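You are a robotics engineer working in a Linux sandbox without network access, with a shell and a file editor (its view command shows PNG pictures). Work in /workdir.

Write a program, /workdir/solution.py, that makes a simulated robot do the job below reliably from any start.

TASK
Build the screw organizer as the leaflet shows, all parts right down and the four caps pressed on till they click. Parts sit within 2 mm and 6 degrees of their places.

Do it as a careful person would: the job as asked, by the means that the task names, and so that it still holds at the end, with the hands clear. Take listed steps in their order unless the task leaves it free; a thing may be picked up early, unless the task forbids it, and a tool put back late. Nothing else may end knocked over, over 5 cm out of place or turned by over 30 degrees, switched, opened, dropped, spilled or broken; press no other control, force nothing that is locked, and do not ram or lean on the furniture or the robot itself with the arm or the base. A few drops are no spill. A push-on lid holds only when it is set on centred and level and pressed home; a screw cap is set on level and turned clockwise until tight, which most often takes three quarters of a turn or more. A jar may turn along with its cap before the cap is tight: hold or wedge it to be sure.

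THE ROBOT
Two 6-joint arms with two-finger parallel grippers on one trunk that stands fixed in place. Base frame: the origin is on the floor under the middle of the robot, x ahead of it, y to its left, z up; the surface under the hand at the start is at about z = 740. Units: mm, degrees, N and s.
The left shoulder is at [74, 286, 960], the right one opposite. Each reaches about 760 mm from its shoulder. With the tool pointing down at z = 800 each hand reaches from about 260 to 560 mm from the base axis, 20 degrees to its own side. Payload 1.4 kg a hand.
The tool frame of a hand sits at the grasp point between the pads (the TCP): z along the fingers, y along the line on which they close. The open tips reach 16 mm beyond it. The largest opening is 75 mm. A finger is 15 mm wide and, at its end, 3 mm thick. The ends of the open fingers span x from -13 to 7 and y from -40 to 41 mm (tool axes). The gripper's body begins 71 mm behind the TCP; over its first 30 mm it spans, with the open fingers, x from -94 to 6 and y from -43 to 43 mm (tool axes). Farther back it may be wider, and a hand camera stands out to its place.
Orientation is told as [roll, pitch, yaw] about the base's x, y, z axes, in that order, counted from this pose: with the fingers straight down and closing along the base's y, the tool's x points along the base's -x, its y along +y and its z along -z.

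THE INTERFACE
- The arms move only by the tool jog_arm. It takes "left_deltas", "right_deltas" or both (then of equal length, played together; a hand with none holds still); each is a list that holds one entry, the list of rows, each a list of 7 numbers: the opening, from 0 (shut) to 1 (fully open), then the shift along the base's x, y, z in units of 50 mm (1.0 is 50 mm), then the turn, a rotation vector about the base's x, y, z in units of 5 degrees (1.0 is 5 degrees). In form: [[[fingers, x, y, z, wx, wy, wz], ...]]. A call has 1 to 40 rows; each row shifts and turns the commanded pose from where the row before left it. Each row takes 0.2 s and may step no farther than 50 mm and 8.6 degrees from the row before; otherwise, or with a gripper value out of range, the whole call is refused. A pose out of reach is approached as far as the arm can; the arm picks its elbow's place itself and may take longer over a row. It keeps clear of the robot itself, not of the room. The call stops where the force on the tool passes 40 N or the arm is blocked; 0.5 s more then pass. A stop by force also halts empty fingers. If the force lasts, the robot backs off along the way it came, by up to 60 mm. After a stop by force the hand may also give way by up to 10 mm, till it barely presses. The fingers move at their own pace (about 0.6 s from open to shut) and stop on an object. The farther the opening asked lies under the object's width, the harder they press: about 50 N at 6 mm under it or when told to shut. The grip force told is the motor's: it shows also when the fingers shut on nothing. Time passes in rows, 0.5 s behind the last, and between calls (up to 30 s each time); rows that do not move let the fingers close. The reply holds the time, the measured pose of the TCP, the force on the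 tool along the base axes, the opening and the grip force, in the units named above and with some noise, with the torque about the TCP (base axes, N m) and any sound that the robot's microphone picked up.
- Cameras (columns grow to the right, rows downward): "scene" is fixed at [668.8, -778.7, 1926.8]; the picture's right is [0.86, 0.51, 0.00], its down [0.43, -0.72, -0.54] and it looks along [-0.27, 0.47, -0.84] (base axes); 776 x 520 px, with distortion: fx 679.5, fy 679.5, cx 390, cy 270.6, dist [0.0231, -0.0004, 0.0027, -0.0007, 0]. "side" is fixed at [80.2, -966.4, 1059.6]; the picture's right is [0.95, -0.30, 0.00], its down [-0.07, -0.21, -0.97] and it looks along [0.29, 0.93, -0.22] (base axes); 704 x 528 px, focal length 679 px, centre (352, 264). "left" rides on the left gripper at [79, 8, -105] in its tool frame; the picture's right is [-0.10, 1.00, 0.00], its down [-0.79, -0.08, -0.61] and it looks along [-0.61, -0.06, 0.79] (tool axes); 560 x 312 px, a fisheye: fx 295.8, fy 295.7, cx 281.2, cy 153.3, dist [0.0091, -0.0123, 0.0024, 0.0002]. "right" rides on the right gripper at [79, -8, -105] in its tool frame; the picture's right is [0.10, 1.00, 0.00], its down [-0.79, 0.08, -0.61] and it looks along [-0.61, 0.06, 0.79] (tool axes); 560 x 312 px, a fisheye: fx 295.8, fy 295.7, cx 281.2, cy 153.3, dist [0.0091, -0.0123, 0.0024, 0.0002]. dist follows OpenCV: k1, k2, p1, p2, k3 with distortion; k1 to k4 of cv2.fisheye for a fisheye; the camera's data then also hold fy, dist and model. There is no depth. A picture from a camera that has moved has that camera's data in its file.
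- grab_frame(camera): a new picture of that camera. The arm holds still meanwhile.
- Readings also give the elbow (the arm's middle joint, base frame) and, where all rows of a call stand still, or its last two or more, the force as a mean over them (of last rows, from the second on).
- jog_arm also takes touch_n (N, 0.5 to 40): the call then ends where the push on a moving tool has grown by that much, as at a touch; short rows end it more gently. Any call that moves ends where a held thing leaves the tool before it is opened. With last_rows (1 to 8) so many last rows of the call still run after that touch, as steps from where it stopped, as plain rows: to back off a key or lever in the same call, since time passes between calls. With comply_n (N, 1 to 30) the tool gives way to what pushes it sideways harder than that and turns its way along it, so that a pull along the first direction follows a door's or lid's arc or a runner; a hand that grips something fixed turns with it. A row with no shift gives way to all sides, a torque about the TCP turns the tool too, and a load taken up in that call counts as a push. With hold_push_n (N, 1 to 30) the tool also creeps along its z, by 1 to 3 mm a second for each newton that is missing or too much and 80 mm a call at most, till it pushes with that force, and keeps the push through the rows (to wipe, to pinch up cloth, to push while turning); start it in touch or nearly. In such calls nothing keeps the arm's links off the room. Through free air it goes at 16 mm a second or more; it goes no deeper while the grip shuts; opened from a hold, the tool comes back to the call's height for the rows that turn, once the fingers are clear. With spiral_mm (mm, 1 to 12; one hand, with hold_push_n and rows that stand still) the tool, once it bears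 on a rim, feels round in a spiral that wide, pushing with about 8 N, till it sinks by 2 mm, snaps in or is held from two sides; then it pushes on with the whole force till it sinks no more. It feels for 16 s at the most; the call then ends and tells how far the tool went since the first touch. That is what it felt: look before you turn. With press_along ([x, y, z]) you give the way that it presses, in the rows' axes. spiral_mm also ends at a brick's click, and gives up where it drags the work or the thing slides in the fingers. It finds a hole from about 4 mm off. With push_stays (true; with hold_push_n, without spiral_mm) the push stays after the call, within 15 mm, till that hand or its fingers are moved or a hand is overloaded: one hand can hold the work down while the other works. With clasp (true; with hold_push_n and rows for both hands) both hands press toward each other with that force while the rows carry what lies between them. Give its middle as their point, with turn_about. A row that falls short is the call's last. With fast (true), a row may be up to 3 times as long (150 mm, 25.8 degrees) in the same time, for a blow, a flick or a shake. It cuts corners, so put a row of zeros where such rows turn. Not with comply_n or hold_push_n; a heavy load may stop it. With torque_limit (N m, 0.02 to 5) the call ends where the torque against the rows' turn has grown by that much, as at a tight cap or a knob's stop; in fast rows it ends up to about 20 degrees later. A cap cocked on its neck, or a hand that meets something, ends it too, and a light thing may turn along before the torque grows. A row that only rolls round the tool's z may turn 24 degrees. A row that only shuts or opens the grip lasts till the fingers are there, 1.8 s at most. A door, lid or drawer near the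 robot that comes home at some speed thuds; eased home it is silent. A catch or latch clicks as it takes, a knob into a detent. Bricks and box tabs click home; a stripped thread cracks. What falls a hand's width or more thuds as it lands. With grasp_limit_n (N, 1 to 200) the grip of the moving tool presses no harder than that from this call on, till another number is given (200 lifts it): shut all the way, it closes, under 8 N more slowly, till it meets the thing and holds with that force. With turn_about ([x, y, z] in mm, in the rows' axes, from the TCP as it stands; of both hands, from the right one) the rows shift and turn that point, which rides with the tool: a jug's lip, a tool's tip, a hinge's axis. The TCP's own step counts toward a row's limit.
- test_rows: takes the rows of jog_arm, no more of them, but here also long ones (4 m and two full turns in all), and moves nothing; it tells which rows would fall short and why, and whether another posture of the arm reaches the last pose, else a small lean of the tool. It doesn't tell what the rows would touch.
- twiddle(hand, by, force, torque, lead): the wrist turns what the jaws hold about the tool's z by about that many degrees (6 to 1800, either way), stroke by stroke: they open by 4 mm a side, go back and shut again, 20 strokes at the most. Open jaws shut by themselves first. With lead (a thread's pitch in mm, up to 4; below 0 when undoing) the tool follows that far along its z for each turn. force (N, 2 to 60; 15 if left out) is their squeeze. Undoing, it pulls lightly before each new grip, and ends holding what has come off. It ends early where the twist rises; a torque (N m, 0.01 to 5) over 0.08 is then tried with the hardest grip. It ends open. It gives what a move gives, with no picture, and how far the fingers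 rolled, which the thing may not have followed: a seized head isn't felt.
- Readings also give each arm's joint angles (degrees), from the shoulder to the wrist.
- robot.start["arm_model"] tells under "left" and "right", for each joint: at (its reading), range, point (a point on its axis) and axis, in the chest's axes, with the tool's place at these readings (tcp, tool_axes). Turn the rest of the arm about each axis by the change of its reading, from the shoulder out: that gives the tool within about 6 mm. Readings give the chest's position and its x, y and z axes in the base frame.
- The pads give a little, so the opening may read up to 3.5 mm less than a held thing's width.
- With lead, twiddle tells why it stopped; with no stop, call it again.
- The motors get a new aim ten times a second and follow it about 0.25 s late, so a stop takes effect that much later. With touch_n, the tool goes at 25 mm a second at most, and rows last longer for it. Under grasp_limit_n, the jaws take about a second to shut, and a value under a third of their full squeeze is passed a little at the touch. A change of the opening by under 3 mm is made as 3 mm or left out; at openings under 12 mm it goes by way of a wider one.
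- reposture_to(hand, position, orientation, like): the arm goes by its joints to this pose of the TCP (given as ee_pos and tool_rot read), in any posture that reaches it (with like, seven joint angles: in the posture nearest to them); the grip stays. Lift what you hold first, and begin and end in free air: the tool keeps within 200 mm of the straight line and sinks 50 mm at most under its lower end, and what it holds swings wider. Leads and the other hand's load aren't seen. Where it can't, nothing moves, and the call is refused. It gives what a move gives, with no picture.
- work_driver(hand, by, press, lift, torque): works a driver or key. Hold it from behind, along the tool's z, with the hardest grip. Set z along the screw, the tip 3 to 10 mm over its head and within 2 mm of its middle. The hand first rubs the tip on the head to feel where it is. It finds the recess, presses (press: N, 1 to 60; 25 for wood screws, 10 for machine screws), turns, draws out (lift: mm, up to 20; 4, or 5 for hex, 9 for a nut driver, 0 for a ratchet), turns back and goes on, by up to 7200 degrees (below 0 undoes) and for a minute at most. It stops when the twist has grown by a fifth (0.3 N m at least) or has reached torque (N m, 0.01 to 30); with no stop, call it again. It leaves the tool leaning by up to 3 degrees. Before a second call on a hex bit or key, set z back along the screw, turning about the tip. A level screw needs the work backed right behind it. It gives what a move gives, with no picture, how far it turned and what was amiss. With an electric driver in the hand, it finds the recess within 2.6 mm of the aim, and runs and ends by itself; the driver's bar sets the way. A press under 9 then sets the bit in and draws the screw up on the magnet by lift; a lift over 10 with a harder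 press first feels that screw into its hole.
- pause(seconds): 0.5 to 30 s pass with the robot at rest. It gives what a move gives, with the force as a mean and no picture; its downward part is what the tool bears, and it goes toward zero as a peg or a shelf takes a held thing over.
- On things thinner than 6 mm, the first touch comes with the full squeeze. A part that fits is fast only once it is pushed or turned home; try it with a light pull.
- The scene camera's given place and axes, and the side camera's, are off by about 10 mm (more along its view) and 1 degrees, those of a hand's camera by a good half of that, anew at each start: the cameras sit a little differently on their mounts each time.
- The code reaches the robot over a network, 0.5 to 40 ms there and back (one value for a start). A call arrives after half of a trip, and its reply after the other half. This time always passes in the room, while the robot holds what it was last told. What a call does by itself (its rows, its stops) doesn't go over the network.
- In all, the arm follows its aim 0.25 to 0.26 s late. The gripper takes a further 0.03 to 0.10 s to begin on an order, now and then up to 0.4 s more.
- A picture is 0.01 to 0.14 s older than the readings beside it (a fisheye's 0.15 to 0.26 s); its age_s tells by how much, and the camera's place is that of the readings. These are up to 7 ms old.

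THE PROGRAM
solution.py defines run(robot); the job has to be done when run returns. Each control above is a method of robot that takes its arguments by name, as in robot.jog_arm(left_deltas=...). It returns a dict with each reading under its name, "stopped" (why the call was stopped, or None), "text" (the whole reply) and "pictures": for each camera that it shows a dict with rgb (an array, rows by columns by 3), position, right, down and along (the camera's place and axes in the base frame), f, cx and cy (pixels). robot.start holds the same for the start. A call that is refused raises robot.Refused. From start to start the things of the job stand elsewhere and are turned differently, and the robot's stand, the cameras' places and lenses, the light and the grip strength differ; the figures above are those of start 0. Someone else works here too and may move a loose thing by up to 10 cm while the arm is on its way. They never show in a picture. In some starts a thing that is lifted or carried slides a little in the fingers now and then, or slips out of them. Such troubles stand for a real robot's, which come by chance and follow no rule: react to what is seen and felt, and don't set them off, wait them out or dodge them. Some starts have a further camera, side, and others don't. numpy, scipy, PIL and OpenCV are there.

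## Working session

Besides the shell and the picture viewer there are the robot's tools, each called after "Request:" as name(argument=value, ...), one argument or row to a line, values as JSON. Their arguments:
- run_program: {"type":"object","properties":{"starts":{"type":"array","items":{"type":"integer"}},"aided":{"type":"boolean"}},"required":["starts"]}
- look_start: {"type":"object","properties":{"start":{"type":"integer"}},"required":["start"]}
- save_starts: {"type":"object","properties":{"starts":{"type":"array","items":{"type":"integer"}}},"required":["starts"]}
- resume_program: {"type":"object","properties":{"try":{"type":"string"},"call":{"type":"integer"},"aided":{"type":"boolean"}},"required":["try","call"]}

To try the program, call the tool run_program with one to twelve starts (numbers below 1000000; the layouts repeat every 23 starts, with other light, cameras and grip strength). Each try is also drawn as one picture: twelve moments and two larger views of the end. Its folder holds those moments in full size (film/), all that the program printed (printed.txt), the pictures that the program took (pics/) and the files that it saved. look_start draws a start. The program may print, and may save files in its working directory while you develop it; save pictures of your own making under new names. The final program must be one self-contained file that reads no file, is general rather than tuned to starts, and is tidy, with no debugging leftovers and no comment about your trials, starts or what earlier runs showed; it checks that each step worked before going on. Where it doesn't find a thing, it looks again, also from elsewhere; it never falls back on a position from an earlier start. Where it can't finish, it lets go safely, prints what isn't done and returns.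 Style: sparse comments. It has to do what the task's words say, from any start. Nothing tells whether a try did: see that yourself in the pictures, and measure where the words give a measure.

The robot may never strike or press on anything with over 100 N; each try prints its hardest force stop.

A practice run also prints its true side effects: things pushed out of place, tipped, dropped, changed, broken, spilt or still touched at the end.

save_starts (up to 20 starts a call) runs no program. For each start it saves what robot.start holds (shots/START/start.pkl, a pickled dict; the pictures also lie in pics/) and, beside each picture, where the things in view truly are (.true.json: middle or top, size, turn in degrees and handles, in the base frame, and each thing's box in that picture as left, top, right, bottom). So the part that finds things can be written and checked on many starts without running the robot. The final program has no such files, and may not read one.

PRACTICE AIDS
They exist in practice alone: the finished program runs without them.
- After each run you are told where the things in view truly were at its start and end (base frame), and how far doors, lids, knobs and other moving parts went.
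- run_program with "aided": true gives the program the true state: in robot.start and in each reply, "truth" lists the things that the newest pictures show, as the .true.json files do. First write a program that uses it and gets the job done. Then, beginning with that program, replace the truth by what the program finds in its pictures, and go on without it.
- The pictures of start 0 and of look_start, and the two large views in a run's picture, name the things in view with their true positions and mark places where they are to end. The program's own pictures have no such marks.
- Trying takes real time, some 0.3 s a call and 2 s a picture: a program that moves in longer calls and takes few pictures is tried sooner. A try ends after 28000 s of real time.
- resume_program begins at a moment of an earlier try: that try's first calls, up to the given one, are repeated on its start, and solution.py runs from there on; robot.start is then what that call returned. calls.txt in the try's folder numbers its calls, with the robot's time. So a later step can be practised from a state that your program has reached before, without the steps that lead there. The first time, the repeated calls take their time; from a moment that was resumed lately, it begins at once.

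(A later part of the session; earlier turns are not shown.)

```bash
cd /workdir && cat src/a_geom.py src/b_models.py
```

```text
"""Builds the screw organizer in the leaflet's order: posts, long dividers, cross dividers, walls, caps.

Positions are in the kit's frame: its origin lies on the table under the middle of the base, with z up.
"""
import functools
import itertools

import cv2
import numpy as np
from scipy.spatial import ConvexHull, cKDTree
from scipy.spatial.transform import Rotation

cv2.setNumThreads(1)

DEG = np.pi / 180
X, Y, Z = np.eye(3)
SIGNS = (-1, 1)
RANDOM = np.random.default_rng(0)


# ---------------------------------------------------------------- poses

def norm(v, **kw):
    return np.sqrt(np.square(v).sum(-1, **kw))


def unit(v):
    return v / (norm(v, keepdims=True) + 1e-12)


def pose(p=(0, 0, 0), w=(0, 0, 0)):
    """4x4 pose(s) from position(s) and rotation vector(s)."""
    p, w = np.broadcast_arrays(np.asarray(p, float), np.asarray(w, float))
    T = np.zeros(p.shape[:-1] + (4, 4))
    T[..., :3, :3] = Rotation.from_rotvec(np.array(w).reshape(-1, 3)).as_matrix().reshape(p.shape + (3,))
    T[..., :3, 3] = p
    T[..., 3, 3] = 1
    return T


def shift(axis, mm):
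    return pose(np.multiply.outer(mm, axis))


def turn(axis, degrees):
    return pose(w=np.multiply.outer(np.asarray(degrees) * DEG, axis))


def frame(y, z, p):
    """Pose(s) at p with the given z axis and the y axis nearest to y."""
    y, z, p = np.broadcast_arrays(y, unit(np.asarray(z, float)), p)
    x = unit(np.cross(y, z))
    T = pose(p)
    T[..., :3, :3] = np.stack([x, np.cross(z, x), z], -1)
    return T


def inv(T):
    out = np.zeros_like(T)
    out[..., :3, :3] = np.swapaxes(T[..., :3, :3], -1, -2)
    out[..., :3, 3] = -np.einsum('...ij,...j->...i', out[..., :3, :3], T[..., :3, 3])
    out[..., 3, 3] = 1
    return out


def move(T, points):
    return points @ np.swapaxes(T[..., :3, :3], -1, -2) + (T[:3, 3] if T.ndim == 2 else T[..., None, :3, 3])


def gap(A, B):
    """Shift and rotation vector that take pose B to pose A, in the outer axes."""
    R = A[..., :3, :3] @ np.swapaxes(B[..., :3, :3], -1, -2)
    w = Rotation.from_matrix(R.reshape(-1, 3, 3)).as_rotvec().reshape(R.shape[:-1])
    return np.concatenate([A[..., :3, 3] - B[..., :3, 3], w], -1)


def nudge(T, d):
    """The inverse of gap: T shifted by d[:3] and turned about its own origin by d[3:]."""
    d = np.asarray(d, float)
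    out = pose(w=d[..., 3:]) @ T
    out[..., :3, 3] = T[..., :3, 3] + d[..., :3]
    return out


def apart(A, B):
    d = gap(A, B)
    return norm(d[..., :3]), norm(d[..., 3:]) / DEG


def spread(mm, degrees, T=np.eye(4)):
    """Covariance of a pose change, from its standard deviations in the axes of T."""
    R = np.kron(np.eye(2), T[:3, :3])
    return R * np.r_[np.broadcast_to(mm, 3), np.broadcast_to(degrees, 3) * DEG] ** 2 @ R.T


def grid(*axes):
    return np.stack(np.meshgrid(*axes, indexing='ij'), -1).reshape(-1, len(axes)).astype(float)


def products(A, B):
    return (A[:, None] @ B[None]).reshape(-1, 4, 4)


# ---------------------------------------------------------------- solids

TABLE, MAT, PINE, CHERRY, WALNUT, BLACK, UNKNOWN = range(7)
TABLE_TOP = np.array([[-200, -430], [175, 440]])


class Piece:
    """A convex piece of a solid; a cut one is taken out of the others."""

    def __init__(self, corners, material, cut=False, round_side=False):
        self.corners = np.array(corners, float)
        self.material, self.cut, self.round_side = material, cut, round_side
        hull = ConvexHull(self.corners)
        _, first, face = np.unique(np.round(hull.equations, 4) + 0.0, axis=0, return_index=True, return_inverse=True)
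        face = face.ravel()
        self.normals, self.offsets = hull.equations[first, :3], -hull.equations[first, 3]
        self.triangles, self.facing = self.corners[hull.simplices], hull.equations[:, :3]
        self.lines = sorted({tuple(sorted(np.delete(hull.simplices[i], k))) for i in range(len(face)) for k in range(3)
                             if face[hull.neighbors[i, k]] != face[i]})

    def holds(self, points, margin=0):
        return (points @ self.normals.T < self.offsets + margin).all(-1)

    def span(self, origin, rays):
        """Where the rays enter and leave the piece, and through which faces."""
        rate = self.normals.astype(np.float32) @ rays.T
        rate[rate == 0] = 1e-12
        t = (self.offsets - self.normals @ origin).astype(np.float32)[:, None] / rate
        near, far = np.where(rate < 0, t, -np.inf), np.where(rate > 0, t, np.inf)
        return near.max(0), far.min(0), near, far


def box(xs, ys, zs, material, cut=False):
    return Piece(list(itertools.product(xs, ys, zs)), material, cut)


def rod(x, y, radii, zs, material, cut=False):
    n = 32 if np.max(radii) > 8 else 16
    rings = zip(np.broadcast_to(radii, len(zs)) / (1 - (np.pi / n) ** 2 / 3), zs)
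    return Piece([(x + r * np.cos(a), y + r * np.sin(a), z) for r, z in rings for a in np.arange(n) * 2 * np.pi / n],
                 material, cut, True)


def span(half, centre=0):
    return centre - half, centre + half


class Solid:
    def __init__(self, *pieces):
        self.adds = [p for p in pieces if not p.cut]
        self.cuts = [p for p in pieces if p.cut]
        self.corners = np.vstack([p.corners for p in self.adds])
        self.low, self.high = self.corners.min(0), self.corners.max(0)
        self.centre, self.radius = (self.low + self.high) / 2, norm(self.high - self.low) / 2

    def holds(self, points, margin=0):
        inside = np.any([p.holds(points, margin) for p in self.adds], 0)
        for p in self.cuts:
            inside &= ~p.holds(points, -margin)
        return inside

    @functools.lru_cache(None)
    def skin(self, step):
        """Points about a step apart all over the solid, corners first."""
        points = [self.corners]
        for a, b, c in np.vstack([p.triangles for p in self.adds]):
            n = int(max(norm(b - a), norm(c - a), norm(c - b)) / step * 1.5) + 2
            u = grid(*[np.linspace(0, 1, n)] * 2)
            points.append(a + u[u.sum(1) < 1.001] @ np.array([b - a, c - a]))
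        points = np.vstack(points)
        return points[np.unique(np.round(points / step), axis=0, return_index=True)[1]]

    @functools.lru_cache(None)
    def patches(self, count):
        """Points that share out the surface evenly, with their area vectors."""
        a, b, c = np.vstack([p.triangles for p in self.adds]).transpose(1, 0, 2)
        area = norm(np.cross(b - a, c - a)) / 2
        k = np.arange(count) + 0.5
        i = np.searchsorted(np.cumsum(area), k / count * area.sum())
        u, v = np.sqrt(k * 0.7548777 % 1)[:, None], (k * 0.5698403 % 1)[:, None]
        points, facing = a[i] + u * (b[i] - a[i] + v * (c[i] - b[i])), np.vstack([p.facing for p in self.adds])[i]
        outside = ~self.holds(points + 0.2 * facing)
        return points[outside], facing[outside] * area.sum() / count

    def edges(self):
        """A point for each millimetre of true edge: position, direction, rank for thinning, and if on a round side."""
        points, ways, soft = [], [], []
        for piece in self.adds + self.cuts:
            for a, b in piece.corners[np.array(piece.lines)]:
                n = max(1, int(round(norm(b - a))))
                points.append(a + np.outer((np.arange(n) + 0.5) / n, b - a))
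                ways.append(np.tile(unit(b - a), (n, 1)))
                soft.append(np.full(n, piece.round_side and abs(unit(b - a)[2]) > 0.1))
        points, ways, soft = np.vstack(points), np.vstack(ways), np.concatenate(soft)
        u = unit(np.cross(ways, np.where(abs(ways[:, 2:]) > 0.9, X, Z)))
        v = np.cross(ways, u)
        count = sum(self.holds(points + 0.2 * (np.cos(a) * u + np.sin(a) * v)).astype(int)
                    for a in (np.arange(8) + 0.5) * np.pi / 4)
        keep = (count % 4 != 0) | soft | (self.adds[0].material == BLACK)
        rank = np.arange(len(points)) * 0.6180339887 % 1
        return points[keep], ways[keep], rank[keep], soft[keep]

    def cast(self, origin, rays):
        """Depth of the first hit of each ray, its material, its normal and whether it lies in a recess."""
        n = len(rays)
        depth, material = np.full(n, np.inf, np.float32), np.zeros(n, int)
        normal, recess = np.zeros((n, 3), np.float32), np.zeros(n, bool)
        cuts = None
        for piece in self.adds:
            t, end, near, _ = piece.span(origin, rays)
            i = np.flatnonzero((t < end) & (t > 0) & (t < depth))
            if not len(i):
                continue
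            t, end, face, deep = t[i], end[i], piece.normals[near[:, i].argmax(0)], np.zeros(len(i), bool)
            if cuts is None:
                cuts = [p.span(origin, rays) for p in self.cuts]
            for p, (t0, t1, _, far) in zip(self.cuts, cuts):
                k = np.flatnonzero((t0[i] <= t + 0.01) & (t < t1[i]))
                t[k], face[k], deep[k] = t1[i[k]], -p.normals[far[:, i[k]].argmin(0)], True
            ok = (t < end - 0.01) & (t < depth[i])
            i = i[ok]
            depth[i], material[i], normal[i], recess[i] = t[ok], piece.material, face[ok], deep[ok]
        return depth, material, normal, recess


class Body:
    def __init__(self, solid, T=np.eye(4)):
        self.solid, self.T = solid, T


class Hits:
    """What a bundle of rays from one point meets first among some bodies and the table."""

    def __init__(self, bodies, origin, rays):
        n = len(rays)
        self.depth = np.where(rays[:, 2] < -1e-3, -origin[2] / np.minimum(rays[:, 2], -1e-3), 1e5)
        spot = origin[:2] + rays[:, :2] * self.depth[:, None]
        self.material = np.where(((spot > TABLE_TOP[0]) & (spot < TABLE_TOP[1])).all(1), TABLE, UNKNOWN)
        self.normal = np.tile(Z, (n, 1))
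        self.recess, self.body = np.zeros(n, bool), np.full(n, -1)
        for k, body in enumerate(bodies):
            to = move(body.T, body.solid.centre) - origin
            excess = to @ to - body.solid.radius ** 2
            i = np.flatnonzero(rays @ to > np.sqrt(excess)) if excess > 0 else np.arange(n)
            if not len(i):
                continue
            R = body.T[:3, :3]
            depth, material, normal, recess = body.solid.cast((origin - body.T[:3, 3]) @ R, np.float32(rays[i] @ R))
            ok = depth < self.depth[i]
            i = i[ok]
            self.depth[i], self.material[i], self.recess[i], self.body[i] = depth[ok], material[ok], recess[ok], k
            self.normal[i] = normal[ok] @ R.T


# ---------------------------------------------------------------- the gripper, in its tool frame

def finger(sign, *sections):
    """A finger with its pad at y = 0, from cross-sections (z, x from, x to, y from, y to)."""
    rings = [[(x, sign * y, z) for x in (x0, x1) for y in (y0, y1)] for z, x0, x1, y0, y1 in sections]
    return Solid(*[Piece(a + b, BLACK) for a, b in zip(rings, rings[1:])])


FULL_OPEN = 75
FINGER_SEEN = {s: finger(s, (12.7, -5.7, 7.15, -0.4, 1.85), (-14.85, -31.2, 7.95, 0.85, 6.4),
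                         (-55.1, -61.7, 8.45, 2.4, 22.65), (-62, -61.7, 8.45, 2.4, 22.65)) for s in SIGNS}
FINGER = {s: finger(s, (16, -6, 6, 0, 3), (-15, -33, 8, 0, 6.5), (-40, -62, 8, 2, 17), (-49, -94, 8, 2, 21),
                    (-64, -94, 8, 2, 23)) for s in SIGNS}
PALM = Solid(box((-96, 8), span(50), (-86, -64), BLACK), box((-97, -14), span(31), (-104, -86), BLACK),
             box((-75, -14), span(31), (-195, -104), BLACK), box((-14, 70), span(15), (-131, -113), BLACK),
             box((70, 102), span(22), (-136, -103), BLACK))
LINKS = (Solid(box(span(38), span(38), (-20, 290), UNKNOWN)), Solid(box(span(36), span(34), (-20, 270), UNKNOWN)),
         Solid(box((-95, -28), span(33), span(33), BLACK), box((-85, 34), span(36), (-105, -30), BLACK)))


def gripper(T, opening, fingers=FINGER):
    return [Body(fingers[s], T @ shift(Y, s * opening / 2)) for s in SIGNS] + [Body(PALM, T)]


def finger_points(opening):
    """Points on both fingers, for one opening or several."""
    return np.concatenate([FINGER[s].skin(6) + np.multiply.outer(s * opening / 2, Y)[..., None, :] for s in SIGNS], -2)


# ---------------------------------------------------------------- the kit

MAT_Z, BASE_Z, GROOVE_Z = 9, 27, 23
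STOCK = (-87, -29, 29, 87)
CORNERS = ((-70, -100), (70, -100), (70, 100), (-70, 100))
GROOVE_X, NOTCH_Y, RACK_Y, HOLDER_Y = 22.5, 33.2, 310, 168


def fixed_kit():
    def block(xs, ys, top, *cuts):
        return Body(Solid(box(xs, ys, (MAT_Z, top), PINE), *cuts))

    bodies = [Body(Solid(box(span(114.8), span(415), (0, MAT_Z), MAT))),
              block(span(87.8), span(117.8), BASE_Z,
                    *[box(span(7.45, x), span(7.45, y), (BASE_Z - 13, BASE_Z), PINE, True) for x, y in CORNERS],
                    *[box(span(3.8, s * GROOVE_X), span(96.5), (GROOVE_Z, BASE_Z), PINE, True) for s in SIGNS]),
              block(span(103.7), span(17.8, HOLDER_Y), 22,
                    *[box(span(8.1, x), span(8.1, HOLDER_Y), (MAT_Z, 22), PINE, True) for x in STOCK]),
              block(span(103.7), span(15, -HOLDER_Y), 19,
                    *[rod(x, -HOLDER_Y, 4.5, (MAT_Z, 19), PINE, True) for x in STOCK])]
    for s in SIGNS:
        bodies += [block(span(5, s * 95), span(49.2), 16.2), block(span(39.3), span(5, s * 125), 16.2)]
        for y in (RACK_Y + s * 45, -RACK_Y + s * 54):
            bodies.append(block(span(99.8), span(6.8, y), 22.8,
                                *[box(span(4.2, x), span(6.8, y), (MAT_Z, 22.8), PINE, True) for x in STOCK]))
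    return bodies


KIT = fixed_kit()


class Kind:
    """A kind of part. twins are the turns that leave it looking the same; entry is how deep it goes in."""

    def __init__(self, name, solid, twins, sites, entry, keys, pinches, stock=()):
        self.name, self.solid, self.twins, self.entry, self.pinches = name, solid, twins, entry, pinches
        self.material = solid.adds[0].material
        self.sites = [pose(p) @ turn(Z, yaw) for p, yaw in sites]
        self.keys = np.array(keys, float)
        self.stock = [pose([x, y, MAT_Z - solid.low[2]]) @ turn(Z, 90) for x, y in stock]

    def grasps(self):
        """Tool poses in the part's frame, the part's width between the pads, and a cost for a weak hold."""
        pad = np.insert(grid(np.arange(-29, 7, 2), np.arange(-13, 16, 2)), 1, 0, 1)
        pad = pad[FINGER[1].holds(pad + 0.5 * Y)]
        found = []
        for axis, width, anchors, backs in self.pinches:
            ways = move(turn(axis, np.arange(0, 360, 15)), np.roll(axis, 1)[None])[:, 0]
            G = np.array([(way, anchor - back * way) for anchor in anchors for way in ways for back in backs])
            G = frame(axis, G[:, 0], G[:, 1])
            area = np.min([self.solid.holds(move(G, pad + s * (width / 2 - 0.5) * Y)).sum(1) for s in SIGNS], 0) * 4
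            ok = (area >= 30) & (move(inv(G), self.solid.corners)[..., 2].min(1) > -52)
            cost = 25 / area[ok] + (norm(G[ok, :2, 3]) / 70) ** 2
            found.append((G[ok], np.full(ok.sum(), float(width)), cost))
        return [np.concatenate(column) for column in zip(*found)]


def panel(name, material, length, height, notches, sites, entry, stock):
    a, h = length / 2, height / 2
    solid = Solid(box(span(a), span(3), span(h), material),
                  *[box(span(3.85, x), span(3), zs, material, True) for x, zs in notches])
    along = np.linspace(10 - a, a - 10, int(length / 12))
    rim = np.vstack([grid(along, [0], (8 - h, h - 8)), grid((8 - a, a - 8), [0], (-8, 8))])
    twins = turn(Z, (0, 180)) if notches else products(turn(Z, (0, 180)), turn(X, (0, 180)))
    return Kind(name, solid, twins, sites, entry, grid(span(a), [0], [-h]),
                [(Y, 6, rim, (0, 6))] + [(s * Z, height, grid(along[1::2], [0], [0]), (13.7, 16)) for s in SIGNS], stock)


POST = Kind('corner post',
            Solid(box(span(12), span(12), (-23, 35), WALNUT), box(span(7), span(7), (-35, -23), WALNUT),
                  box((6, 12), span(3.5), (-23, 35), WALNUT, True), box(span(3.5), (6, 12), (-23, 35), WALNUT, True),
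                  rod(0, 0, 4, (23, 35), WALNUT, True)),
            turn(Z, [0]), [((x, y, BASE_Z + 23), 90 * k) for k, (x, y) in enumerate(CORNERS)], 12,
            grid(span(7), span(7), [-35]),
            [(axis, 24, grid([0], [0], (24, 12, 0, -12)), (0, 7)) for axis in (X, Y, -X, -Y)])
LONG_DIVIDER = panel('long divider', CHERRY, 191, 56, [(s * NOTCH_Y, (1.5, 28)) for s in SIGNS],
                     [((s * GROOVE_X, 0, GROOVE_Z + 28), 90) for s in SIGNS], 4, [(x, -RACK_Y) for x in STOCK[2:]])
CROSS_DIVIDER = panel('cross divider', CHERRY, 131, 52, [(s * GROOVE_X, (-26, 1)) for s in SIGNS],
                      [((0, s * NOTCH_Y, BASE_Z + 26), 0) for s in SIGNS], 52, [(x, -RACK_Y) for x in STOCK[:2]])
LONG_WALL = panel('long wall', PINE, 187, 57, [], [((s * 70, 0, BASE_Z + 28.5), 90) for s in SIGNS], 58,
                  [(x, RACK_Y) for x in STOCK[2:]])
SHORT_WALL = panel('short wall', PINE, 127, 57, [], [((0, s * 100, BASE_Z + 28.5), 0) for s in SIGNS], 58,
                   [(x, RACK_Y) for x in STOCK[:2]])
CAP = Kind('cap', Solid(rod(0, 0, (15, 15, 11.5), (-6, 5, 8), WALNUT), rod(0, 0, 3.3, (-14, -6), WALNUT)),
           turn(Z, np.arange(0, 360, 15)), [((x, y, BASE_Z + 58 + 6), 0) for x, y in CORNERS], 8,
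           grid(span(2), span(2), [-14]), [(s * Y, 30, [np.zeros(3)], (4, 8, 12)) for s in SIGNS])
ORDER = (POST, LONG_DIVIDER, CROSS_DIVIDER, LONG_WALL, SHORT_WALL, CAP)


class Part(Body):
    """One loose part. T is None while it is not known where it is; site is its place once it is set in."""

    def __init__(self, kind, T=None):
        super().__init__(kind.solid, T)
        self.kind, self.site, self.held, self.fails = kind, None, False, 0
        self.views, self.certain = [], T is not None

    def settle(self, fit, views):
        """Takes the pose found in some pictures."""
        self.T, self.views = fit.T, seeing(views, self.kind, fit.T)
        self.certain = fit.quality > 0.55 and fit.lead > 22 and len(self.views) > 1
```

```bash
cd /workdir && cat src/d_arm.py
```

```text
# ---------------------------------------------------------------- arm kinematics

SHOULDER, UPPER, FORE, KINK, WRIST = 20.0, 264.0, 252.2, 13.76 * DEG, 74.0
TCP_IN_WRIST = np.array([44.0, 0, 166.2])
TABLE_HEIGHT = 740


class Chain:
    """Six joints: swing, shoulder, elbow, wrist pitch, wrist lean and tool roll (radians, robot's base frame)."""

    def __init__(self, model, chest, side):
        self.root = np.array([*np.add(model['point'][0], chest)[:2], model['point'][1][2] + chest[2]])
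        self.sign, self.zero = np.array([side, 1, 1, 1, side, side]), np.array([0, 0, 0, 0, 90, 0])
        ends = (np.delete(np.array(model['range']), 2, 0).T - self.zero) * self.sign * DEG
        self.low, self.high = ends.min(0), ends.max(0)
        self.low[4], self.high[4] = -84 * DEG, 84 * DEG

    def links(self, q, stretch=np.zeros(6)):
        """Frames of the upper arm, the forearm, the wrist and the tool."""
        a, b, c, d, e, f = np.moveaxis(np.asarray(q) / DEG, -1, 0)
        upper = pose(self.root) @ turn(Z, a) @ shift(X, SHOULDER + stretch[..., 0]) @ turn(Y, b)
        fore = upper @ shift(Z, UPPER + stretch[..., 1]) @ turn(Y, c - KINK / DEG)
        wrist = fore @ shift(Z, FORE + stretch[..., 2]) @ turn(Y, d + KINK / DEG) @ pose(WRIST * Z + stretch[..., 3:])
        return upper, fore, wrist, wrist @ turn(X, e) @ turn(Z, f) @ pose(TCP_IN_WRIST)

    def tool(self, q):
        return self.links(q)[3]

    def solve(self, T):
        R = T[..., :3, :3]
        w = T[..., :3, 3] - R @ TCP_IN_WRIST - self.root
        swing = np.arctan2(w[..., 1], w[..., 0])
        c, s = np.cos(swing)[..., None], np.sin(swing)[..., None]
        out, across, up = c * R[..., 0, :] + s * R[..., 1, :], c * R[..., 1, :] - s * R[..., 0, :], R[..., 2, :]
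        pitch = np.arctan2(out[..., 2], up[..., 2]) % (2 * np.pi)
        r, z = norm(w[..., :2]) - SHOULDER - WRIST * np.sin(pitch), w[..., 2] - WRIST * np.cos(pitch)
        bend = np.arccos(np.clip((r * r + z * z - UPPER ** 2 - FORE ** 2) / (2 * UPPER * FORE), -1, 1))
        shoulder = np.arctan2(r, z) - np.arctan2(FORE * np.sin(bend), UPPER + FORE * np.cos(bend))
        return np.stack([swing, shoulder, bend + KINK, pitch - shoulder - bend - KINK,
                         -np.arcsin(np.clip(across[..., 2], -1, 1)), np.arctan2(across[..., 0], across[..., 1])], -1)

    def room(self, q):
        """Degrees left to the nearest joint limit or to a nearly straight elbow."""
        return np.minimum(np.minimum(q - self.low, self.high - q).min(-1), (q[..., 2] - KINK - 10 * DEG) / 2) / DEG

    @staticmethod
    def load(q):
        """About what gravity puts on each joint, in N m."""
        pitch = q[..., 1:4].sum(-1)
        wrist = np.sin(pitch) * (1.05 + 0.71 * np.cos(q[..., 4]))
        elbow = wrist + 5.7 * np.sin(q[..., 1] + q[..., 2] - KINK)
        none = np.zeros_like(pitch)
        return np.stack([none, elbow + 9.45 * np.sin(q[..., 1]), elbow, wrist, 0.71 * np.sin(q[..., 4]) * np.cos(pitch), none], -1)


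def read_pose(reply, hand):
    T = pose(reply[hand + '_ee_pos'])
    T[:3, :3] = Rotation.from_euler('xyz', reply[hand + '_tool_rot'], degrees=True).as_matrix() * [-1, 1, -1]
    return T


class Calibration:
    """A Kalman filter for all that sets the true arm off from its readings, fed by its own camera.

    The rows of x: the stand, joint zeros, sag, play taken up by gravity, link lengths, the camera's mount,
    and joint errors that hold only near the present posture.
    """

    def __init__(self, chain, mount):
        self.chain, self.nominal_mount = chain, mount
        self.kit = pose([450, 0, TABLE_HEIGHT])
        lengths, angles = np.ones(6), np.full(6, DEG)
        both = np.r_[lengths[:3], angles[:3]]
        self.x = np.array([both * [0, 0, 0, 0, -.6, 0], 0 * angles, angles * [0, .055, .025, .08, .02, 0],
                           angles * [0, 0, 0, .16, .14, 0], 0 * lengths, 0 * both, 0 * angles])
        self.sd = np.array([both * [20, 20, 3, .4, .6, 1.2], angles * [.01, .7, .7, 2.2, 2.2, 2.6],
                            angles * [0, .03, .03, .08, .06, 0], angles * [0, 0, 0, .08, .08, 0], lengths,
                            both * [6, 6, 7, .6, .6, .7], angles * [.04, .03, .03, .08, .1, .06]])
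        self.P = np.diag(self.sd.ravel() ** 2)

    def _offsets(self, q, x):
        load = self.chain.load(q)
        return x[..., 1, :] + x[..., 2, :] * load + x[..., 3, :] * np.tanh(5 * load) + x[..., 6, :]

    def _stand(self, x):
        root = pose(self.chain.root)
        return inv(self.kit) @ nudge(root, x[..., 0, :]) @ inv(root)

    def links(self, q, x=None):
        x = self.x if x is None else x
        stand = self._stand(x)
        return [stand @ T for T in self.chain.links(q + self._offsets(q, x), x[..., 4, :])]

    def tool(self, q):
        return self.links(q)[3]

    def mount(self, x=None):
        return nudge(self.nominal_mount, (self.x if x is None else x)[..., 5, :])

    def rough(self, T):
        """Joint angles for tool poses, good to a millimetre or two."""
        q = self.chain.solve(inv(self._stand(self.x)) @ T)
        return q - self._offsets(q, self.x)

    def solve(self, T):
        aim, q = T, self.rough(T)
        for _ in range(3):
            aim = nudge(aim, gap(T, self.tool(q)))
            q = self.rough(aim)
        return q

    def predict(self, measure):
        """A pose as a function of the state: its value, covariance and Jacobian."""
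        steps = np.maximum(self.sd.ravel(), 1e-6) * 1e-3
        poses = measure(self.x + np.vstack([0 * steps, np.diag(steps)]).reshape(-1, *self.x.shape))
        J = (gap(poses[1:], poses[0]) / steps[:, None]).T
        cov = J @ self.P @ J.T
        return poses[0], cov + np.diag(np.diag(cov)) * 0.05 ** 2 + spread(0.12, 0.02), J

    def update(self, T, cov, J, fit):
        pull = np.linalg.inv(cov)
        gain = self.P @ J.T @ pull
        self.x = self.x + (gain @ gap(fit.T, T)).reshape(self.x.shape)
        self.P = self.P - gain @ (cov - fit.cov) @ gain.T
        self.P = (self.P + self.P.T) / 2

    def drift(self, travel):
        keep = np.ones_like(self.x)
        keep[6] = 0.9 * np.exp(-abs(travel) / (8 * DEG))
        self.x = self.x * keep
        keep = keep.ravel()
        self.P = self.P * np.outer(keep, keep) + np.diag((1 - keep ** 2) * self.sd.ravel() ** 2)


# ---------------------------------------------------------------- driving one arm

PLAY = np.array([.18, .07, .035, .05, .1, .08]) * DEG
FRICTION = np.array([.42, .2, .9, .78, .78, .75]) * DEG
FRICTION_PER_LOAD = np.array([0, .115, 0, 0, 0, 0]) * DEG
LAG = np.array([.06, .06, .06, .18, .14, .14])
STIFFNESS = np.array([80, 80, 80, 10, 10, 10])
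ROW_S, ROW_MM, ROW_DEG = 0.2, 48, 8.3


class Arm:
    """Joint-space control through jog_arm, with the aim set past the joints' friction and play.

    read is what the motors tell, q the links' angles behind the play, aim what was commanded, and way the
    direction in which each joint last moved.
    """

    def __init__(self, robot, hand):
        start = robot.start
        self.robot, self.hand, self.side = robot, hand, 1 if hand == 'left' else -1
        self.chain = Chain(start['arm_model'][hand], start['chest position'], -self.side)
        self.lens = View(start['pictures'][hand])
        self.model = Calibration(self.chain, inv(read_pose(start, hand)) @ self.lens.told)
        self.read = self.chain.solve(read_pose(start, hand))
        self.q, self.aim, self.way = self.read.copy(), self.read.copy(), np.zeros(6)
        self.usual = np.tile([0, .2, .12, .05, 0, 0], (2, 1)) * DEG
        self.local = np.zeros((2, 6))
        self.opening = self.asked = min(start[hand + '_opening'], FULL_OPEN)
        self.part = self.grip = self.width = self.other = None
        self.text, self.stopped = '', None

    @property
    def tool(self):
        return self.model.tool(self.q)

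    def bodies(self):
        links = self.model.links(self.q)
        return gripper(links[3], self.opening, FINGER_SEEN) + [Body(s, T) for s, T in zip(LINKS, links)]

    def points(self, q, opening):
        """Points on the fingers, on the rest of the hand with the wrist, and on the arm, at postures q."""
        upper, fore, wrist, tool = self.model.links(q)
        return (move(tool, finger_points(opening)),
                np.concatenate([move(tool, PALM.skin(16)), move(wrist, LINKS[2].skin(24))], -2),
                np.concatenate([move(upper, LINKS[0].skin(36)), move(fore, LINKS[1].skin(36))], -2))

    def jacobian(self):
        poses = self.model.tool(self.q + np.vstack([np.zeros(6), np.eye(6) * 1e-4]))
        return gap(poses[1:], poses[0]).T / 1e-4

    def take(self, read, path=()):
        """Takes a new reading, reached by way of the given motor angles."""
        before = self.q
        for row in [*path, read]:
            self.q = np.clip(self.q, row - PLAY, row + PLAY)
        self.read = read
        if len(path):
            self.model.drift(self.q - before)
        if self.part is not None:
            self.part.T = self.tool @ self.grip

    def _band(self, q):
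        return FRICTION + FRICTION_PER_LOAD * abs(self.chain.load(q))

    def _lead(self, q, way):
        """How far the aim must lie beyond the motor's angle for a joint to arrive at q going that way."""
        side, joints = (way > 0).astype(int), np.arange(6)
        near = np.exp(-abs(q - self.q) / (3 * DEG))
        return way * self._band(q) + self.usual[side, joints] + near * self.local[side, joints]

    def _learn(self, before, asked):
        side, joints = (self.way > 0).astype(int), np.arange(6)
        moved = (self.read - before) * self.way
        lead = self.aim - self.read - self.way * self._band(self.read)
        self.local *= np.exp(-abs(moved) / (3 * DEG))
        self.usual[side, joints] += np.where(moved > 1.5 * DEG, 0.15, 0) * (lead - self.usual[side, joints])
        lead += self.way * np.where(moved < 0.25 * np.minimum(asked, 0.2 * DEG), 0.05 * DEG, 0)
        self.local[side, joints] = np.where(asked > 0, lead - self.usual[side, joints], self.local[side, joints])

    def send(self, aims, **options):
        """Commands a list of joint aims, one to a row, splitting rows that are too long."""
        rows, last = [], self.aim
        for aim in aims:
            mm, degrees = apart(self.chain.tool(aim), self.chain.tool(last))
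            n = int(max(mm / ROW_MM, degrees / ROW_DEG)) + 1
            rows += list(last + np.outer(np.arange(1, n + 1) / n, aim - last))
            last = aim
        self.text, self.stopped = '', None
        for k in range(0, len(rows), 40):
            poses = self.chain.tool(np.array([self.aim] + rows[k:k + 40]))
            steps = gap(poses[1:], poses[:-1]) / np.repeat([50, 5 * DEG], 3)
            deltas = [[[float(self.asked / FULL_OPEN), *step] for step in steps.tolist()]]
            reply = self.robot.jog_arm(**{self.hand + '_deltas': deltas}, **options)
            self.aim = rows[k:k + 40][-1]
            self.text += reply['text']
            self.opening = reply[self.hand + '_opening']
            if reply['stopped'] or 'short' in reply['text']:
                self.stopped = reply['stopped'] or 'fell short'
                reply = self._resume(reply)
                break
        self.other.opening = reply[self.other.hand + '_opening']
        self.other.take(self.other.chain.solve(read_pose(reply, self.other.hand)))
        return self.chain.solve(read_pose(reply, self.hand))

    def _resume(self, reply):
        """After a stop the robot's aim is no longer the one that was sent: it is set to where the hand is."""
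        self.aim, self.way = self.chain.solve(read_pose(reply, self.hand)), np.zeros(6)
        try:
            return self.robot.reposture_to(hand=self.hand, position=list(map(float, reply[self.hand + '_ee_pos'])),
                                           orientation=list(map(float, reply[self.hand + '_tool_rot'])))
        except self.robot.Refused:
            return reply

    def follow(self, path, hold=1, free=True, force=(0, 0, 0), **options):
        """Moves the links along joint angles, one to a row. With force, the aim also presses the tool that way."""
        path = np.asarray(path)
        steps = np.diff(np.vstack([self.q, path]), axis=0)
        ways, way = [], self.way
        for step in steps:
            way = np.where(abs(step) > 1e-5, np.sign(step), way)
            ways.append(way)
        ways = np.array(ways)
        idle = abs(path - self.q).max(0) <= 1e-5
        motors = np.where(idle, self.read, path + ways * PLAY)
        press = self.jacobian()[:3].T @ force / 1000 / STIFFNESS
        aims = motors + self._lead(path, ways) + press + LAG / ROW_S * np.vstack([steps[1:] + steps[:-1], 0 * steps[:1]]) / 2
        ready = self.q + ways[0] * PLAY + self._lead(self.q, ways[0]) - ways[0] * 0.1 * DEG
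        aims = np.vstack([ready] * int((ways[0] != self.way).any()) + [aims] + [aims[-1]] * hold)
        aims = np.clip(np.where(idle & (not np.any(force)), self.aim, aims), self.chain.low + 0.01, self.chain.high - 0.01)
        before = self.read
        read = self.send(aims, **options)
        if not self.stopped:
            self.way = ways[-1]
        planned = motors[-1] - before
        whole = (abs(motors - before).max(0) > DEG) & (not self.stopped) & free
        self.take(read, np.where(whole, motors + read - motors[-1], read))
        if free and not self.stopped:
            self._learn(before, np.where(idle, 0, abs(planned)))
        return not self.stopped

    def travel(self, waypoints, hold=1, **options):
        """A smooth move through joint waypoints."""
        dense = interpolate([self.q, *waypoints], 1.0)
        tool = self.chain.tool(dense)
        mm, degrees = apart(tool[1:], tool[:-1])
        rows = np.r_[0, np.cumsum(np.max([mm / 40, degrees / 7.5, abs(np.diff(dense, axis=0)).max(1) / (9 * DEG)], 0))]
        return self.follow(resample(dense, rows, ease(int(rows[-1] + 2.5)) * rows[-1]), hold, **options)

    def line(self, T, speed=50, hold=1, **options):
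        """A straight move of the tool to the pose T."""
        d = gap(T, self.tool)
        n = int(max(norm(d[:3]) / speed, norm(d[3:]) / DEG / 15) / ROW_S + 2.5)
        return self.follow(self.model.solve(nudge(self.tool, np.outer(ease(n), d))), hold, **options)

    def trim(self, T, points, tolerance, tries=5):
        """Small corrections until the points, given in the tool's frame, lie where the pose T has them."""
        for attempt in range(tries + 1):
            tool, J = self.tool, self.jacobian()
            here = move(tool, points)
            error = move(T, points) - here
            if norm(error).max() < tolerance or attempt == tries or self.stopped and attempt:
                return norm(error).max()
            A = J[:3] + np.cross(J[3:].T, (here - tool[:3, 3])[:, None]).transpose(0, 2, 1)
            A = np.vstack([A.reshape(-1, 6) / np.sqrt(len(points)), 12 * J[3:]])
            b = np.r_[error.ravel() / np.sqrt(len(points)), 12 * gap(T, tool)[3:]]
            options = []
            for use in grid(*[(0, 1)] * 6)[1:]:
                step = np.linalg.solve((A * use).T @ (A * use) + np.eye(6), (A * use).T @ b)
                doubt = norm(A.T) * use * np.where(np.sign(step) == self.way, 0.02, 0.05) * DEG
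                options.append((norm(A @ step - b) ** 2 + doubt @ doubt, step))
            self.follow([self.q + min(options, key=lambda option: option[0])[1]], 2)

    def set_fingers(self, opening, rows=2):
        self.asked = float(np.clip(opening, 0, FULL_OPEN))
        self.take(self.send([self.aim] * rows))


def ease(n):
    """Fractions of a move at the ends of n rows, slow at the start and slower at the end."""
    speed = np.minimum(np.minimum((np.arange(n) + 1) / 2, (np.arange(n, 0, -1) - 0.4) / 2.6), 1)
    return np.cumsum(speed) / speed.sum()


def resample(path, marks, at):
    return np.stack([np.interp(at, marks, column) for column in np.transpose(path)], 1)


def interpolate(waypoints, degrees):
    lengths = abs(np.diff(waypoints, axis=0)).max(1) / DEG + 1e-6
    marks = np.r_[0, np.cumsum(lengths)]
    return resample(waypoints, marks, np.union1d(np.arange(0, marks[-1], degrees), marks))
```

```bash
cd /workdir && cat src/c_vision.py src/e_scene.py
```

```text
# ---------------------------------------------------------------- pictures

ALBEDO = np.array([[180, 176, 170], [84, 96, 86], [200, 176, 128], [165, 95, 58], [128, 86, 66], [25, 25, 26],
                   [130, 125, 120]], float)
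# Log red over green, log green over blue and log green of each material, against those of lit pine.
LIT = np.array([[-.07, -.18, .05], [-.16, -.13, -.55], [0, 0, .1], [.29, .16, -.3], [.2, .01, -.6], [-.11, -.24, -1.1]])
SHADED = np.array([[-.04, -.12, -.8], [-.15, -.1, -1.4], [.08, .2, -1], [.42, .42, -1.4], [.3, .18, -1.7], [-.08, -.2, -3]])
TINT_SD = np.array([0.04, 0.06, 0.2])
GAMMA = 1.6


def sample(image, pixels):
    pixels = np.asarray(pixels, np.float32)
    flat = pixels.reshape(-1, 2)
    flat = np.vstack([flat, np.zeros((256 - len(flat) % 256, 2), np.float32)]).reshape(-1, 256, 2)
    out = cv2.remap(image, flat, None, cv2.INTER_LINEAR, borderMode=cv2.BORDER_REPLICATE)
    return out.reshape((-1,) + image.shape[2:])[:pixels.size // 2].reshape(pixels.shape[:-1] + image.shape[2:])


class View:
    """A picture with its lens. T is the camera's pose; robot holds the arms' bodies in the camera's frame."""

    def __init__(self, picture):
        rgb = np.float32(picture['rgb'][..., :3])
        self.size = np.array(rgb.shape[1::-1])
        self.f = np.array([picture['f'], picture.get('fy', picture['f'])], float)
        self.c = np.array([picture['cx'], picture['cy']], float)
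        self.fisheye = picture.get('model') == 'fisheye'
        self.k = np.r_[np.asarray(picture.get('dist', []), float), np.zeros(5)][:5]
        self.T = self.told = frame(picture['down'], picture['along'], picture['position'])
        self.robot, self.placed = [], True
        grey = rgb[::4, ::4].mean(2)
        self.smooth = cv2.GaussianBlur(rgb, (0, 0), 0.6) * np.float32(120 / np.percentile(grey, 68))
        self.cast = np.array([0.13, 0.25, 5.0])

    def _bend(self, xy):
        r2 = (xy ** 2).sum(-1, keepdims=True)
        k = self.k
        if self.fisheye:
            return xy * (1 + r2 * (k[0] + r2 * (k[1] + r2 * (k[2] + r2 * k[3]))))
        r2 = np.minimum(r2, 2.0)
        return xy * (1 + r2 * (k[0] + r2 * (k[1] + r2 * k[4])) + 2 * (xy @ k[[3, 2]])[..., None]) + r2 * k[[3, 2]]

    def project(self, points, T=None):
        p = move(inv(self.T if T is None else T), points)
        if self.fisheye:
            r = norm(p[..., :2], keepdims=True) + 1e-9
            xy = p[..., :2] / r * np.minimum(np.arctan2(r, p[..., 2:]), 1.5)
        else:
            xy = p[..., :2] / np.maximum(p[..., 2:], 1e-3)
        return self._bend(xy) * self.f + self.c

    def rays(self, pixels):
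        goal = (pixels - self.c) / self.f
        xy = goal.copy()
        for _ in range(4):
            xy += goal - self._bend(xy)
        if self.fisheye:
            r = norm(xy, keepdims=True) + 1e-9
            d = np.concatenate([xy / r * np.sin(r), np.cos(r)], -1)
        else:
            d = unit(np.concatenate([xy, np.ones_like(xy[..., :1])], -1))
        return d @ self.T[:3, :3].T

    def shows(self, pixels, margin=2):
        return ((pixels >= margin) & (pixels <= self.size - 1 - margin)).all(-1)

    @property
    def eye(self):
        return self.T[:3, 3]

    @property
    def blockers(self):
        return [Body(b.solid, self.T @ b.T) for b in self.robot]

    @blockers.setter
    def blockers(self, bodies):
        self.robot = [Body(b.solid, inv(self.T) @ b.T) for b in bodies]

    def doubt(self, cov):
        """How many pixels the picture may be off for a covariance of the camera's pose."""
        points = self.eye + 300 * self.rays(self.size * grid((0.2, 0.8), (0.2, 0.6)))
        moved = self.project(points, nudge(self.T, np.linalg.cholesky(cov).T)) - self.project(points)
        return np.sqrt((moved ** 2).sum(0).mean())

    def hits(self, bodies, pixels):
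        return Hits(list(bodies) + self.blockers, self.eye, self.rays(pixels))

    def tint(self, pixels):
        r, g, b = np.moveaxis(np.log(sample(self.smooth, pixels) + 4), -1, 0)
        return np.stack([r - g, g - b, g], -1) - self.cast

    def tune(self, bodies):
        """Takes the colour cast and exposure from the upward faces of what is known to be in view."""
        pixels = grid(*[np.arange(4, n, 10) for n in self.size])
        hits = self.hits(bodies, pixels)
        ok = (hits.material <= PINE) & (hits.normal[:, 2] > 0.9) & ~hits.recess
        if ok.sum() > 15:
            self.cast = self.cast + np.median(self.tint(pixels[ok]) - LIT[hits.material[ok]], 0) + [0, 0, 0.1]

    def odds(self, pixels):
        """How well the colour at each pixel fits each material."""
        tint = np.float32(self.tint(pixels) / TINT_SD)
        fits = np.full(tint.shape[:-1] + (UNKNOWN + 1,), 0.005, np.float32)
        for m, (lit, way) in enumerate(zip(np.float32(LIT / TINT_SD), np.float32((SHADED - LIT) / TINT_SD))):
            off = tint - lit
            off -= np.clip(off @ way / (way @ way), 0, 1)[..., None] * way
            fits[..., m] = (1 + (off * off).sum(-1) / 6) ** -4
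        return fits / fits.sum(-1, keepdims=True)


# ---------------------------------------------------------------- fitting models to picture edges

class Outline:
    """The visible edges of some bodies in one view, each point with the picture's edges found across it."""

    def __init__(self, view, bodies, others, pivot, reach, spacing):
        points, ways, ranks, owner, soft = [], [], [], [], []
        for k, body in enumerate(bodies):
            p, w, r, s = body.solid.edges
            near = max(norm(move(body.T, body.solid.centre) - view.eye) - body.solid.radius, 60)
            i = r < view.f[0] / near / spacing * 1.3
            points.append(move(body.T, p[i]))
            ways.append(w[i] @ body.T[:3, :3].T)
            ranks.append(r[i])
            soft.append(s[i])
            owner.append(np.full(i.sum(), k))
        P, ways, owner, soft = np.vstack(points), np.vstack(ways), np.concatenate(owner), np.concatenate(soft)
        u = view.project(P)
        along = view.project(P + ways * 0.1) - u
        keep = view.shows(u, 4) & (np.concatenate(ranks) < norm(along) * 10 / spacing)
        P, u, along, owner, soft = P[keep], u[keep], unit(along[keep]), owner[keep], soft[keep]
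        n = along[:, ::-1] * [1, -1]
        hits = view.hits(list(bodies) + list(others), np.vstack([u - 0.4 * n, u + 0.4 * n]))
        up = hits.normal[:, 2]
        light = (0.68 + np.where(up > 0, 0.32, 0.25) * up) * np.where(hits.recess, 0.62, 1)
        colour, material, depth, body, normal = (a.reshape((2, len(P)) + a.shape[1:]) for a in (
            ALBEDO[hits.material] * light[:, None], hits.material, hits.depth, hits.body, hits.normal))
        distance = norm(P - view.eye)
        slack = 0.5 + 5 * distance / view.f[0]
        own = (abs(depth - distance) < slack) & (body == owner)
        black = bodies[0].solid.adds[0].material == BLACK
        keep = own.any(0) & (depth > distance - slack).all(0) & ((material == BLACK).sum(0) == black)
        keep &= ~(own.all(0) & (soft | ((normal[0] * normal[1]).sum(1) > 0.9) & (colour[0] == colour[1]).all(1)))
        self.points, self.pixels, self.normals = P[keep], u[keep], n[keep]
        self.material, self.contrast = material[:, keep], (colour[1] - colour[0])[keep]
        self.sure = black | (norm(self.contrast) > 25) & (self.material != UNKNOWN).all(0)
        slope = np.stack([((view.project(self.points + 0.1 * a) - self.pixels) * self.normals).sum(1) * 10
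                          for a in (X, Y, Z)], 1)
        self.J = np.hstack([slope, np.cross(self.points - pivot, slope)])
        self._search(view, reach)

    def _search(self, view, reach):
        s = np.arange(-reach - 2, reach + 2.01, 0.5)
        u, n = self.pixels[:, None], self.normals[:, None]
        line = u + s[:, None] * n
        profile = sum(sample(view.smooth, line + k * n[..., ::-1] * [1, -1]) for k in (-1.2, 0, 1.2)) / 3
        if reach <= 5:
            level = profile.mean(1, keepdims=True) + 1
            profile = level * (profile / level) ** GAMMA / GAMMA
        step = profile[:, 3:] - profile[:, :-3]
        s = (s[3:] + s[:-3]) / 2
        r = np.where(self.sure[:, None], np.einsum('nsc,nc->ns', step, np.float32(unit(self.contrast))), norm(step))
        peak = (r[:, 1:-1] > r[:, :-2]) & (r[:, 1:-1] >= r[:, 2:]) & view.shows(line[:, 2:-3], 2)
        strength = np.where(peak, r[:, 1:-1], 0)
        best = np.argsort(-strength, 1)[:, :2 + int(reach) // 5]
        rows = np.arange(len(r))[:, None]
        a, b, c = r[rows, best], r[rows, best + 1], r[rows, best + 2]
        self.offset = s[best + 1] + np.clip(0.25 * (a - c) / np.minimum(a - 2 * b + c, -1e-6), -0.5, 0.5)
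        strength = strength[rows, best]
        self.weight = np.clip((strength - 4) / (5 + 0.15 * norm(self.contrast)[:, None]), 0, 1)
        self.weight *= np.where(self.sure, 1, 0.5)[:, None] * np.sqrt(np.maximum(strength, 0) / np.maximum(strength[:, :1], 1))
        for material, k in zip(self.material, (-2.2, 2.2)):
            odds = view.odds(u + (self.offset[..., None] + k) * n)[rows[:, 0], :, material]
            self.weight *= np.where(material[:, None] == UNKNOWN, 1, np.minimum(0.3 + 3 * odds, 1))

    def match(self, d, sigma):
        """For a model shift d: each point's nearest picture edge and how far it is trusted."""
        w = self.weight * np.exp(-0.5 * ((self.offset - (self.J @ d)[:, None]) / sigma) ** 2)
        total = w.sum(1)
        return (w * self.offset).sum(1) / (total + 1e-9), total / (total + 0.12)

    def support(self, ds, sigma):
        moved = np.float32(self.J @ ds.T)
        best = np.zeros_like(moved)
        for o, w in zip(np.float32(self.offset.T), np.float32(self.weight.T)):
            np.maximum(best, w[:, None] * np.maximum(1 - ((moved - o[:, None]) / (2 * sigma)) ** 2, 0), out=best)
        return best.sum(0)


def settle(outlines, prior, cov, sigmas, d):
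    """Robust least squares for one pose change; returns it with the information from the edges."""
    pull = np.linalg.inv(cov)
    for sigma in sigmas:
        H, g = np.zeros((6, 6)), np.zeros(6)
        for o in outlines:
            target, w = o.match(d, sigma)
            w = w / (sigma ** 2 * max(1, len(w) / 200))
            H += o.J.T @ (o.J * w[:, None])
            g += o.J.T @ (w * target)
        d = np.linalg.solve(H + pull, g + pull @ prior)
    return d, H


class Fit:
    """A pose refined from the prior (T, cov). outline(T, reach) gives the edges; each stage is a reach in pixels."""

    def __init__(self, prior, cov, outline, stages, tries=0, start=None):
        T = prior if start is None else start
        if tries:
            T = nudge(T, self._rough(outline(T, stages[0]), cov, stages[0], tries))
            stages = stages[1:]
        for reach in stages:
            outlines = outline(T, reach)
            fine = max(reach / 10, 0.6)
            d, self.information = settle(outlines, gap(prior, T), cov,
                                         [*np.geomspace(max(reach / 2.5, 0.8), fine, 6), fine, fine], np.zeros(6))
            T = nudge(T, d)
        self.T = T
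        self.cov = np.linalg.inv(self.information + np.linalg.inv(cov))
        found = np.concatenate([o.match(d, 0.8)[1] for o in outlines])
        sure = np.concatenate([o.sure for o in outlines])
        self.count, self.quality = sure.sum(), found[sure].sum() / (sure.sum() + 5)
        self.score = (found - np.where(sure, 0.45, 0.2)).sum()

    @staticmethod
    def _rough(outlines, cov, reach, tries):
        sigma = max(reach / 11, 1)
        ds = RANDOM.normal(size=(tries, 6)) @ np.linalg.cholesky(cov).T
        ds = ds[np.argsort(-sum(o.support(ds, sigma) for o in outlines))[:2 + tries // 200]]
        ds = np.array([settle(outlines, np.zeros(6), cov, sigma * np.geomspace(1.5, 0.5, 7), d)[0] for d in ds])
        return ds[np.argmax(sum(o.support(ds, sigma / 2) for o in outlines))]


def fit_camera(view, prior, cov, bodies, others, stages, tries=0, start=None):
    def outline(T, reach):
        view.T = T
        o = Outline(view, bodies, others, view.eye, reach, 3 + reach / 5)
        o.J = -o.J
        return [o]

    fit = Fit(prior, cov, outline, stages, tries, start)
    view.T = fit.T
    return fit


def fit_bodies(build, T, cov, views, others, stages, tries=0):
    """Fits the pose T of whatever build(T) gives."""
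    def outline(T, reach):
        return [Outline(view, build(T), others, T[:3, 3], reach, 2 + reach / 8) for view in views]

    return Fit(T, cov, outline, stages, tries)


def fit_part(solid, *args):
    return fit_bodies(lambda T: [Body(solid, T)], *args)


def stages_for(pixels):
    """Search reaches and the number of trial poses for a doubt of so many pixels."""
    reach = float(np.clip(3 * pixels + 2.5, 3, 45))
    return [reach] + [r for r in (12, 5, 2.5) if r < reach * 0.7 or r < 3], int(reach * 40) if reach > 7 else 0


# ---------------------------------------------------------------- what is where

def match_kit(view, bodies, yaws, reach):
    """Slides a drawing of the kit over the picture as laid onto the table. Gives the score and the kit's offset."""
    step, weights, start = 5, np.array([3, 2, 0.6]), view.T
    sizes = np.array([135, 435])
    best = -1, np.eye(4)
    for yaw in yaws:
        view.T = turn(Z, -yaw) @ start
        xs, ys = (np.arange(-n, n + 1, step) for n in sizes)
        material = Hits(bodies, view.eye, unit(grid(xs, ys, [20]) - view.eye)).material
        drawing = np.float32(LIT[np.where(material == UNKNOWN, TABLE, material)] * weights).reshape(len(xs), -1, 3)
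        xs, ys = (np.arange(-n, n + 1, step) for n in sizes + reach)
        pixels = view.project(grid(xs, ys, [20]))
        seen = view.shows(pixels) & (Hits(view.blockers, view.eye, unit(grid(xs, ys, [20]) - view.eye)).body < 0)
        laid = np.clip(view.tint(pixels), -1.2, 1.2) * weights
        laid, seen = np.float32(laid * seen[:, None]).reshape(len(xs), -1, 3), np.float32(seen).reshape(len(xs), -1)

        def total(a, b):
            return cv2.matchTemplate(a, np.ascontiguousarray(b), cv2.TM_CCORR)

        ones = np.ones(drawing.shape[:2], np.float32)
        n = total(seen, ones) + 1
        a = np.stack([total(np.ascontiguousarray(laid[..., c]), ones) for c in range(3)], -1)
        b = np.stack([total(seen, drawing[..., c]) for c in range(3)], -1)
        score = (total(laid, drawing) - (a * b).sum(-1) / n) / np.sqrt(
            (total((laid ** 2).sum(-1), ones) - (a * a).sum(-1) / n + 50)
            * (total(seen, (drawing ** 2).sum(-1)) - (b * b).sum(-1) / n + 50))
        i, j = np.unravel_index(score.argmax(), score.shape)
        if score[i, j] > best[0]:
            best = score[i, j], turn(Z, yaw) @ pose([i * step - reach, j * step - reach, 0])
    view.T = start
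    return best


class Trouble(Exception):
    """A step did not work."""


class Scene:
    """The arms, the parts and the cameras, all placed in the kit's frame."""

    def __init__(self, robot):
        self.robot = robot
        self.arms = [Arm(robot, hand) for hand in ('left', 'right')]
        self.arms[0].other, self.arms[1].other = self.arms[::-1]
        self.parts = [Part(kind, T) for kind in ORDER for T in kind.stock or [None] * len(kind.sites)]
        self.mounts = {}

    @property
    def kit(self):
        return self.arms[0].model.kit

    def bodies(self, *but):
        return KIT + [p for p in self.parts if p.T is not None and p not in but]

    def _landmarks(self):
        """What a camera is placed by, and what may hide it."""
        loose = [p for p in self.parts if p.T is not None and (p.fails or not p.kind.stock or p.held) and p.site is None]
        return self.bodies(*loose), loose

    def _grab(self, name):
        view = View(self.robot.grab_frame(camera=name)['pictures'][name])
        view.name = name
        return view

    def _put(self, view, T):
        view.T = T
        view.blockers = self.arms[0].bodies() + self.arms[1].bodies()

    def find_kit(self):
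        """Finds the kit in the fixed cameras' pictures, and those cameras by the kit."""
        marks, _ = self._landmarks()
        for name in ('scene', 'side'):
            if name not in self.robot.start['pictures'] or name in self.mounts:
                continue
            view = self._grab(name)
            self._put(view, inv(self.kit) @ view.told)
            score, offset = match_kit(view, marks, range(-30, 31, 5), 80 if self.mounts else 350)
            view.T = inv(offset) @ view.T
            view.tune(marks)
            lever = np.eye(6)
            lever[:3, 3:] = np.cross(np.eye(3), view.eye).T
            cov = lever @ spread(6, (1, 1, 2.5)) @ lever.T + spread((10, 10, 15), 0.05)
            if fit_camera(view, view.T, cov, marks, [], (14, 6, 3, 2), 600).quality > 0.42 and score > 0.4:
                if not self.mounts:
                    self.arms[0].model.kit = self.arms[1].model.kit = self.kit @ offset
                self.mounts[name] = view.T
        return bool(self.mounts)

    def shoot(self, *cameras):
        """New pictures from hands or named fixed cameras, each with its camera placed."""
        views = [self._grab(getattr(camera, 'hand', camera)) for camera in cameras]
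        for camera, view in zip(cameras, views):
            if isinstance(camera, Arm):
                self._place(camera, view)
            else:
                self._put(view, self.mounts[camera])
                view.tune(self.bodies())
        return views

    def _place(self, arm, view):
        model, (marks, loose) = arm.model, self._landmarks()
        view.T = arm.tool @ model.mount()
        if arm.part is None:
            self._fit_fingers(arm, view)
        T, cov, J = model.predict(lambda x: model.links(arm.q, x)[3] @ model.mount(x))
        self._put(view, T)
        view.tune(marks + loose)
        doubt = view.doubt(cov)
        starts = [(T, doubt)]
        if doubt > 10:
            starts += [(inv(match_kit(view, marks, range(-6, 7, 3), 60)[1]) @ T, 8), (T, doubt / 2)]
        view.fit = max((fit_camera(view, T, cov, marks, loose, *stages_for(pixels), start) for start, pixels in starts),
                       key=lambda fit: fit.score)
        view.T, view.placed = view.fit.T, view.fit.quality > 0.42 and view.fit.count > 25 * min(doubt, 10)
        if view.placed:
            model.update(T, cov, J, view.fit)
            arm.take(arm.read)
            view.tune(marks + loose)
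        else:
            view.T = T

    def _fit_fingers(self, arm, view):
        """Refines the camera's place on the hand by the fingers' outline."""
        T, cov, J = arm.model.predict(lambda x: view.T @ inv(arm.model.mount(x)))
        doubt = np.sqrt(np.trace(cov[:3, :3])) * 1.5
        if doubt > 0.6 and abs(arm.opening - arm.asked) < 2:
            cov = cov + spread(0.5, 0.3)
            fit = fit_bodies(lambda T: gripper(T, min(arm.asked, 74.4), FINGER_SEEN)[:2], T, cov, [view], self.bodies(),
                             *stages_for(doubt + 1))
            if fit.quality > 0.5:
                arm.model.update(T, cov, J, fit)
```

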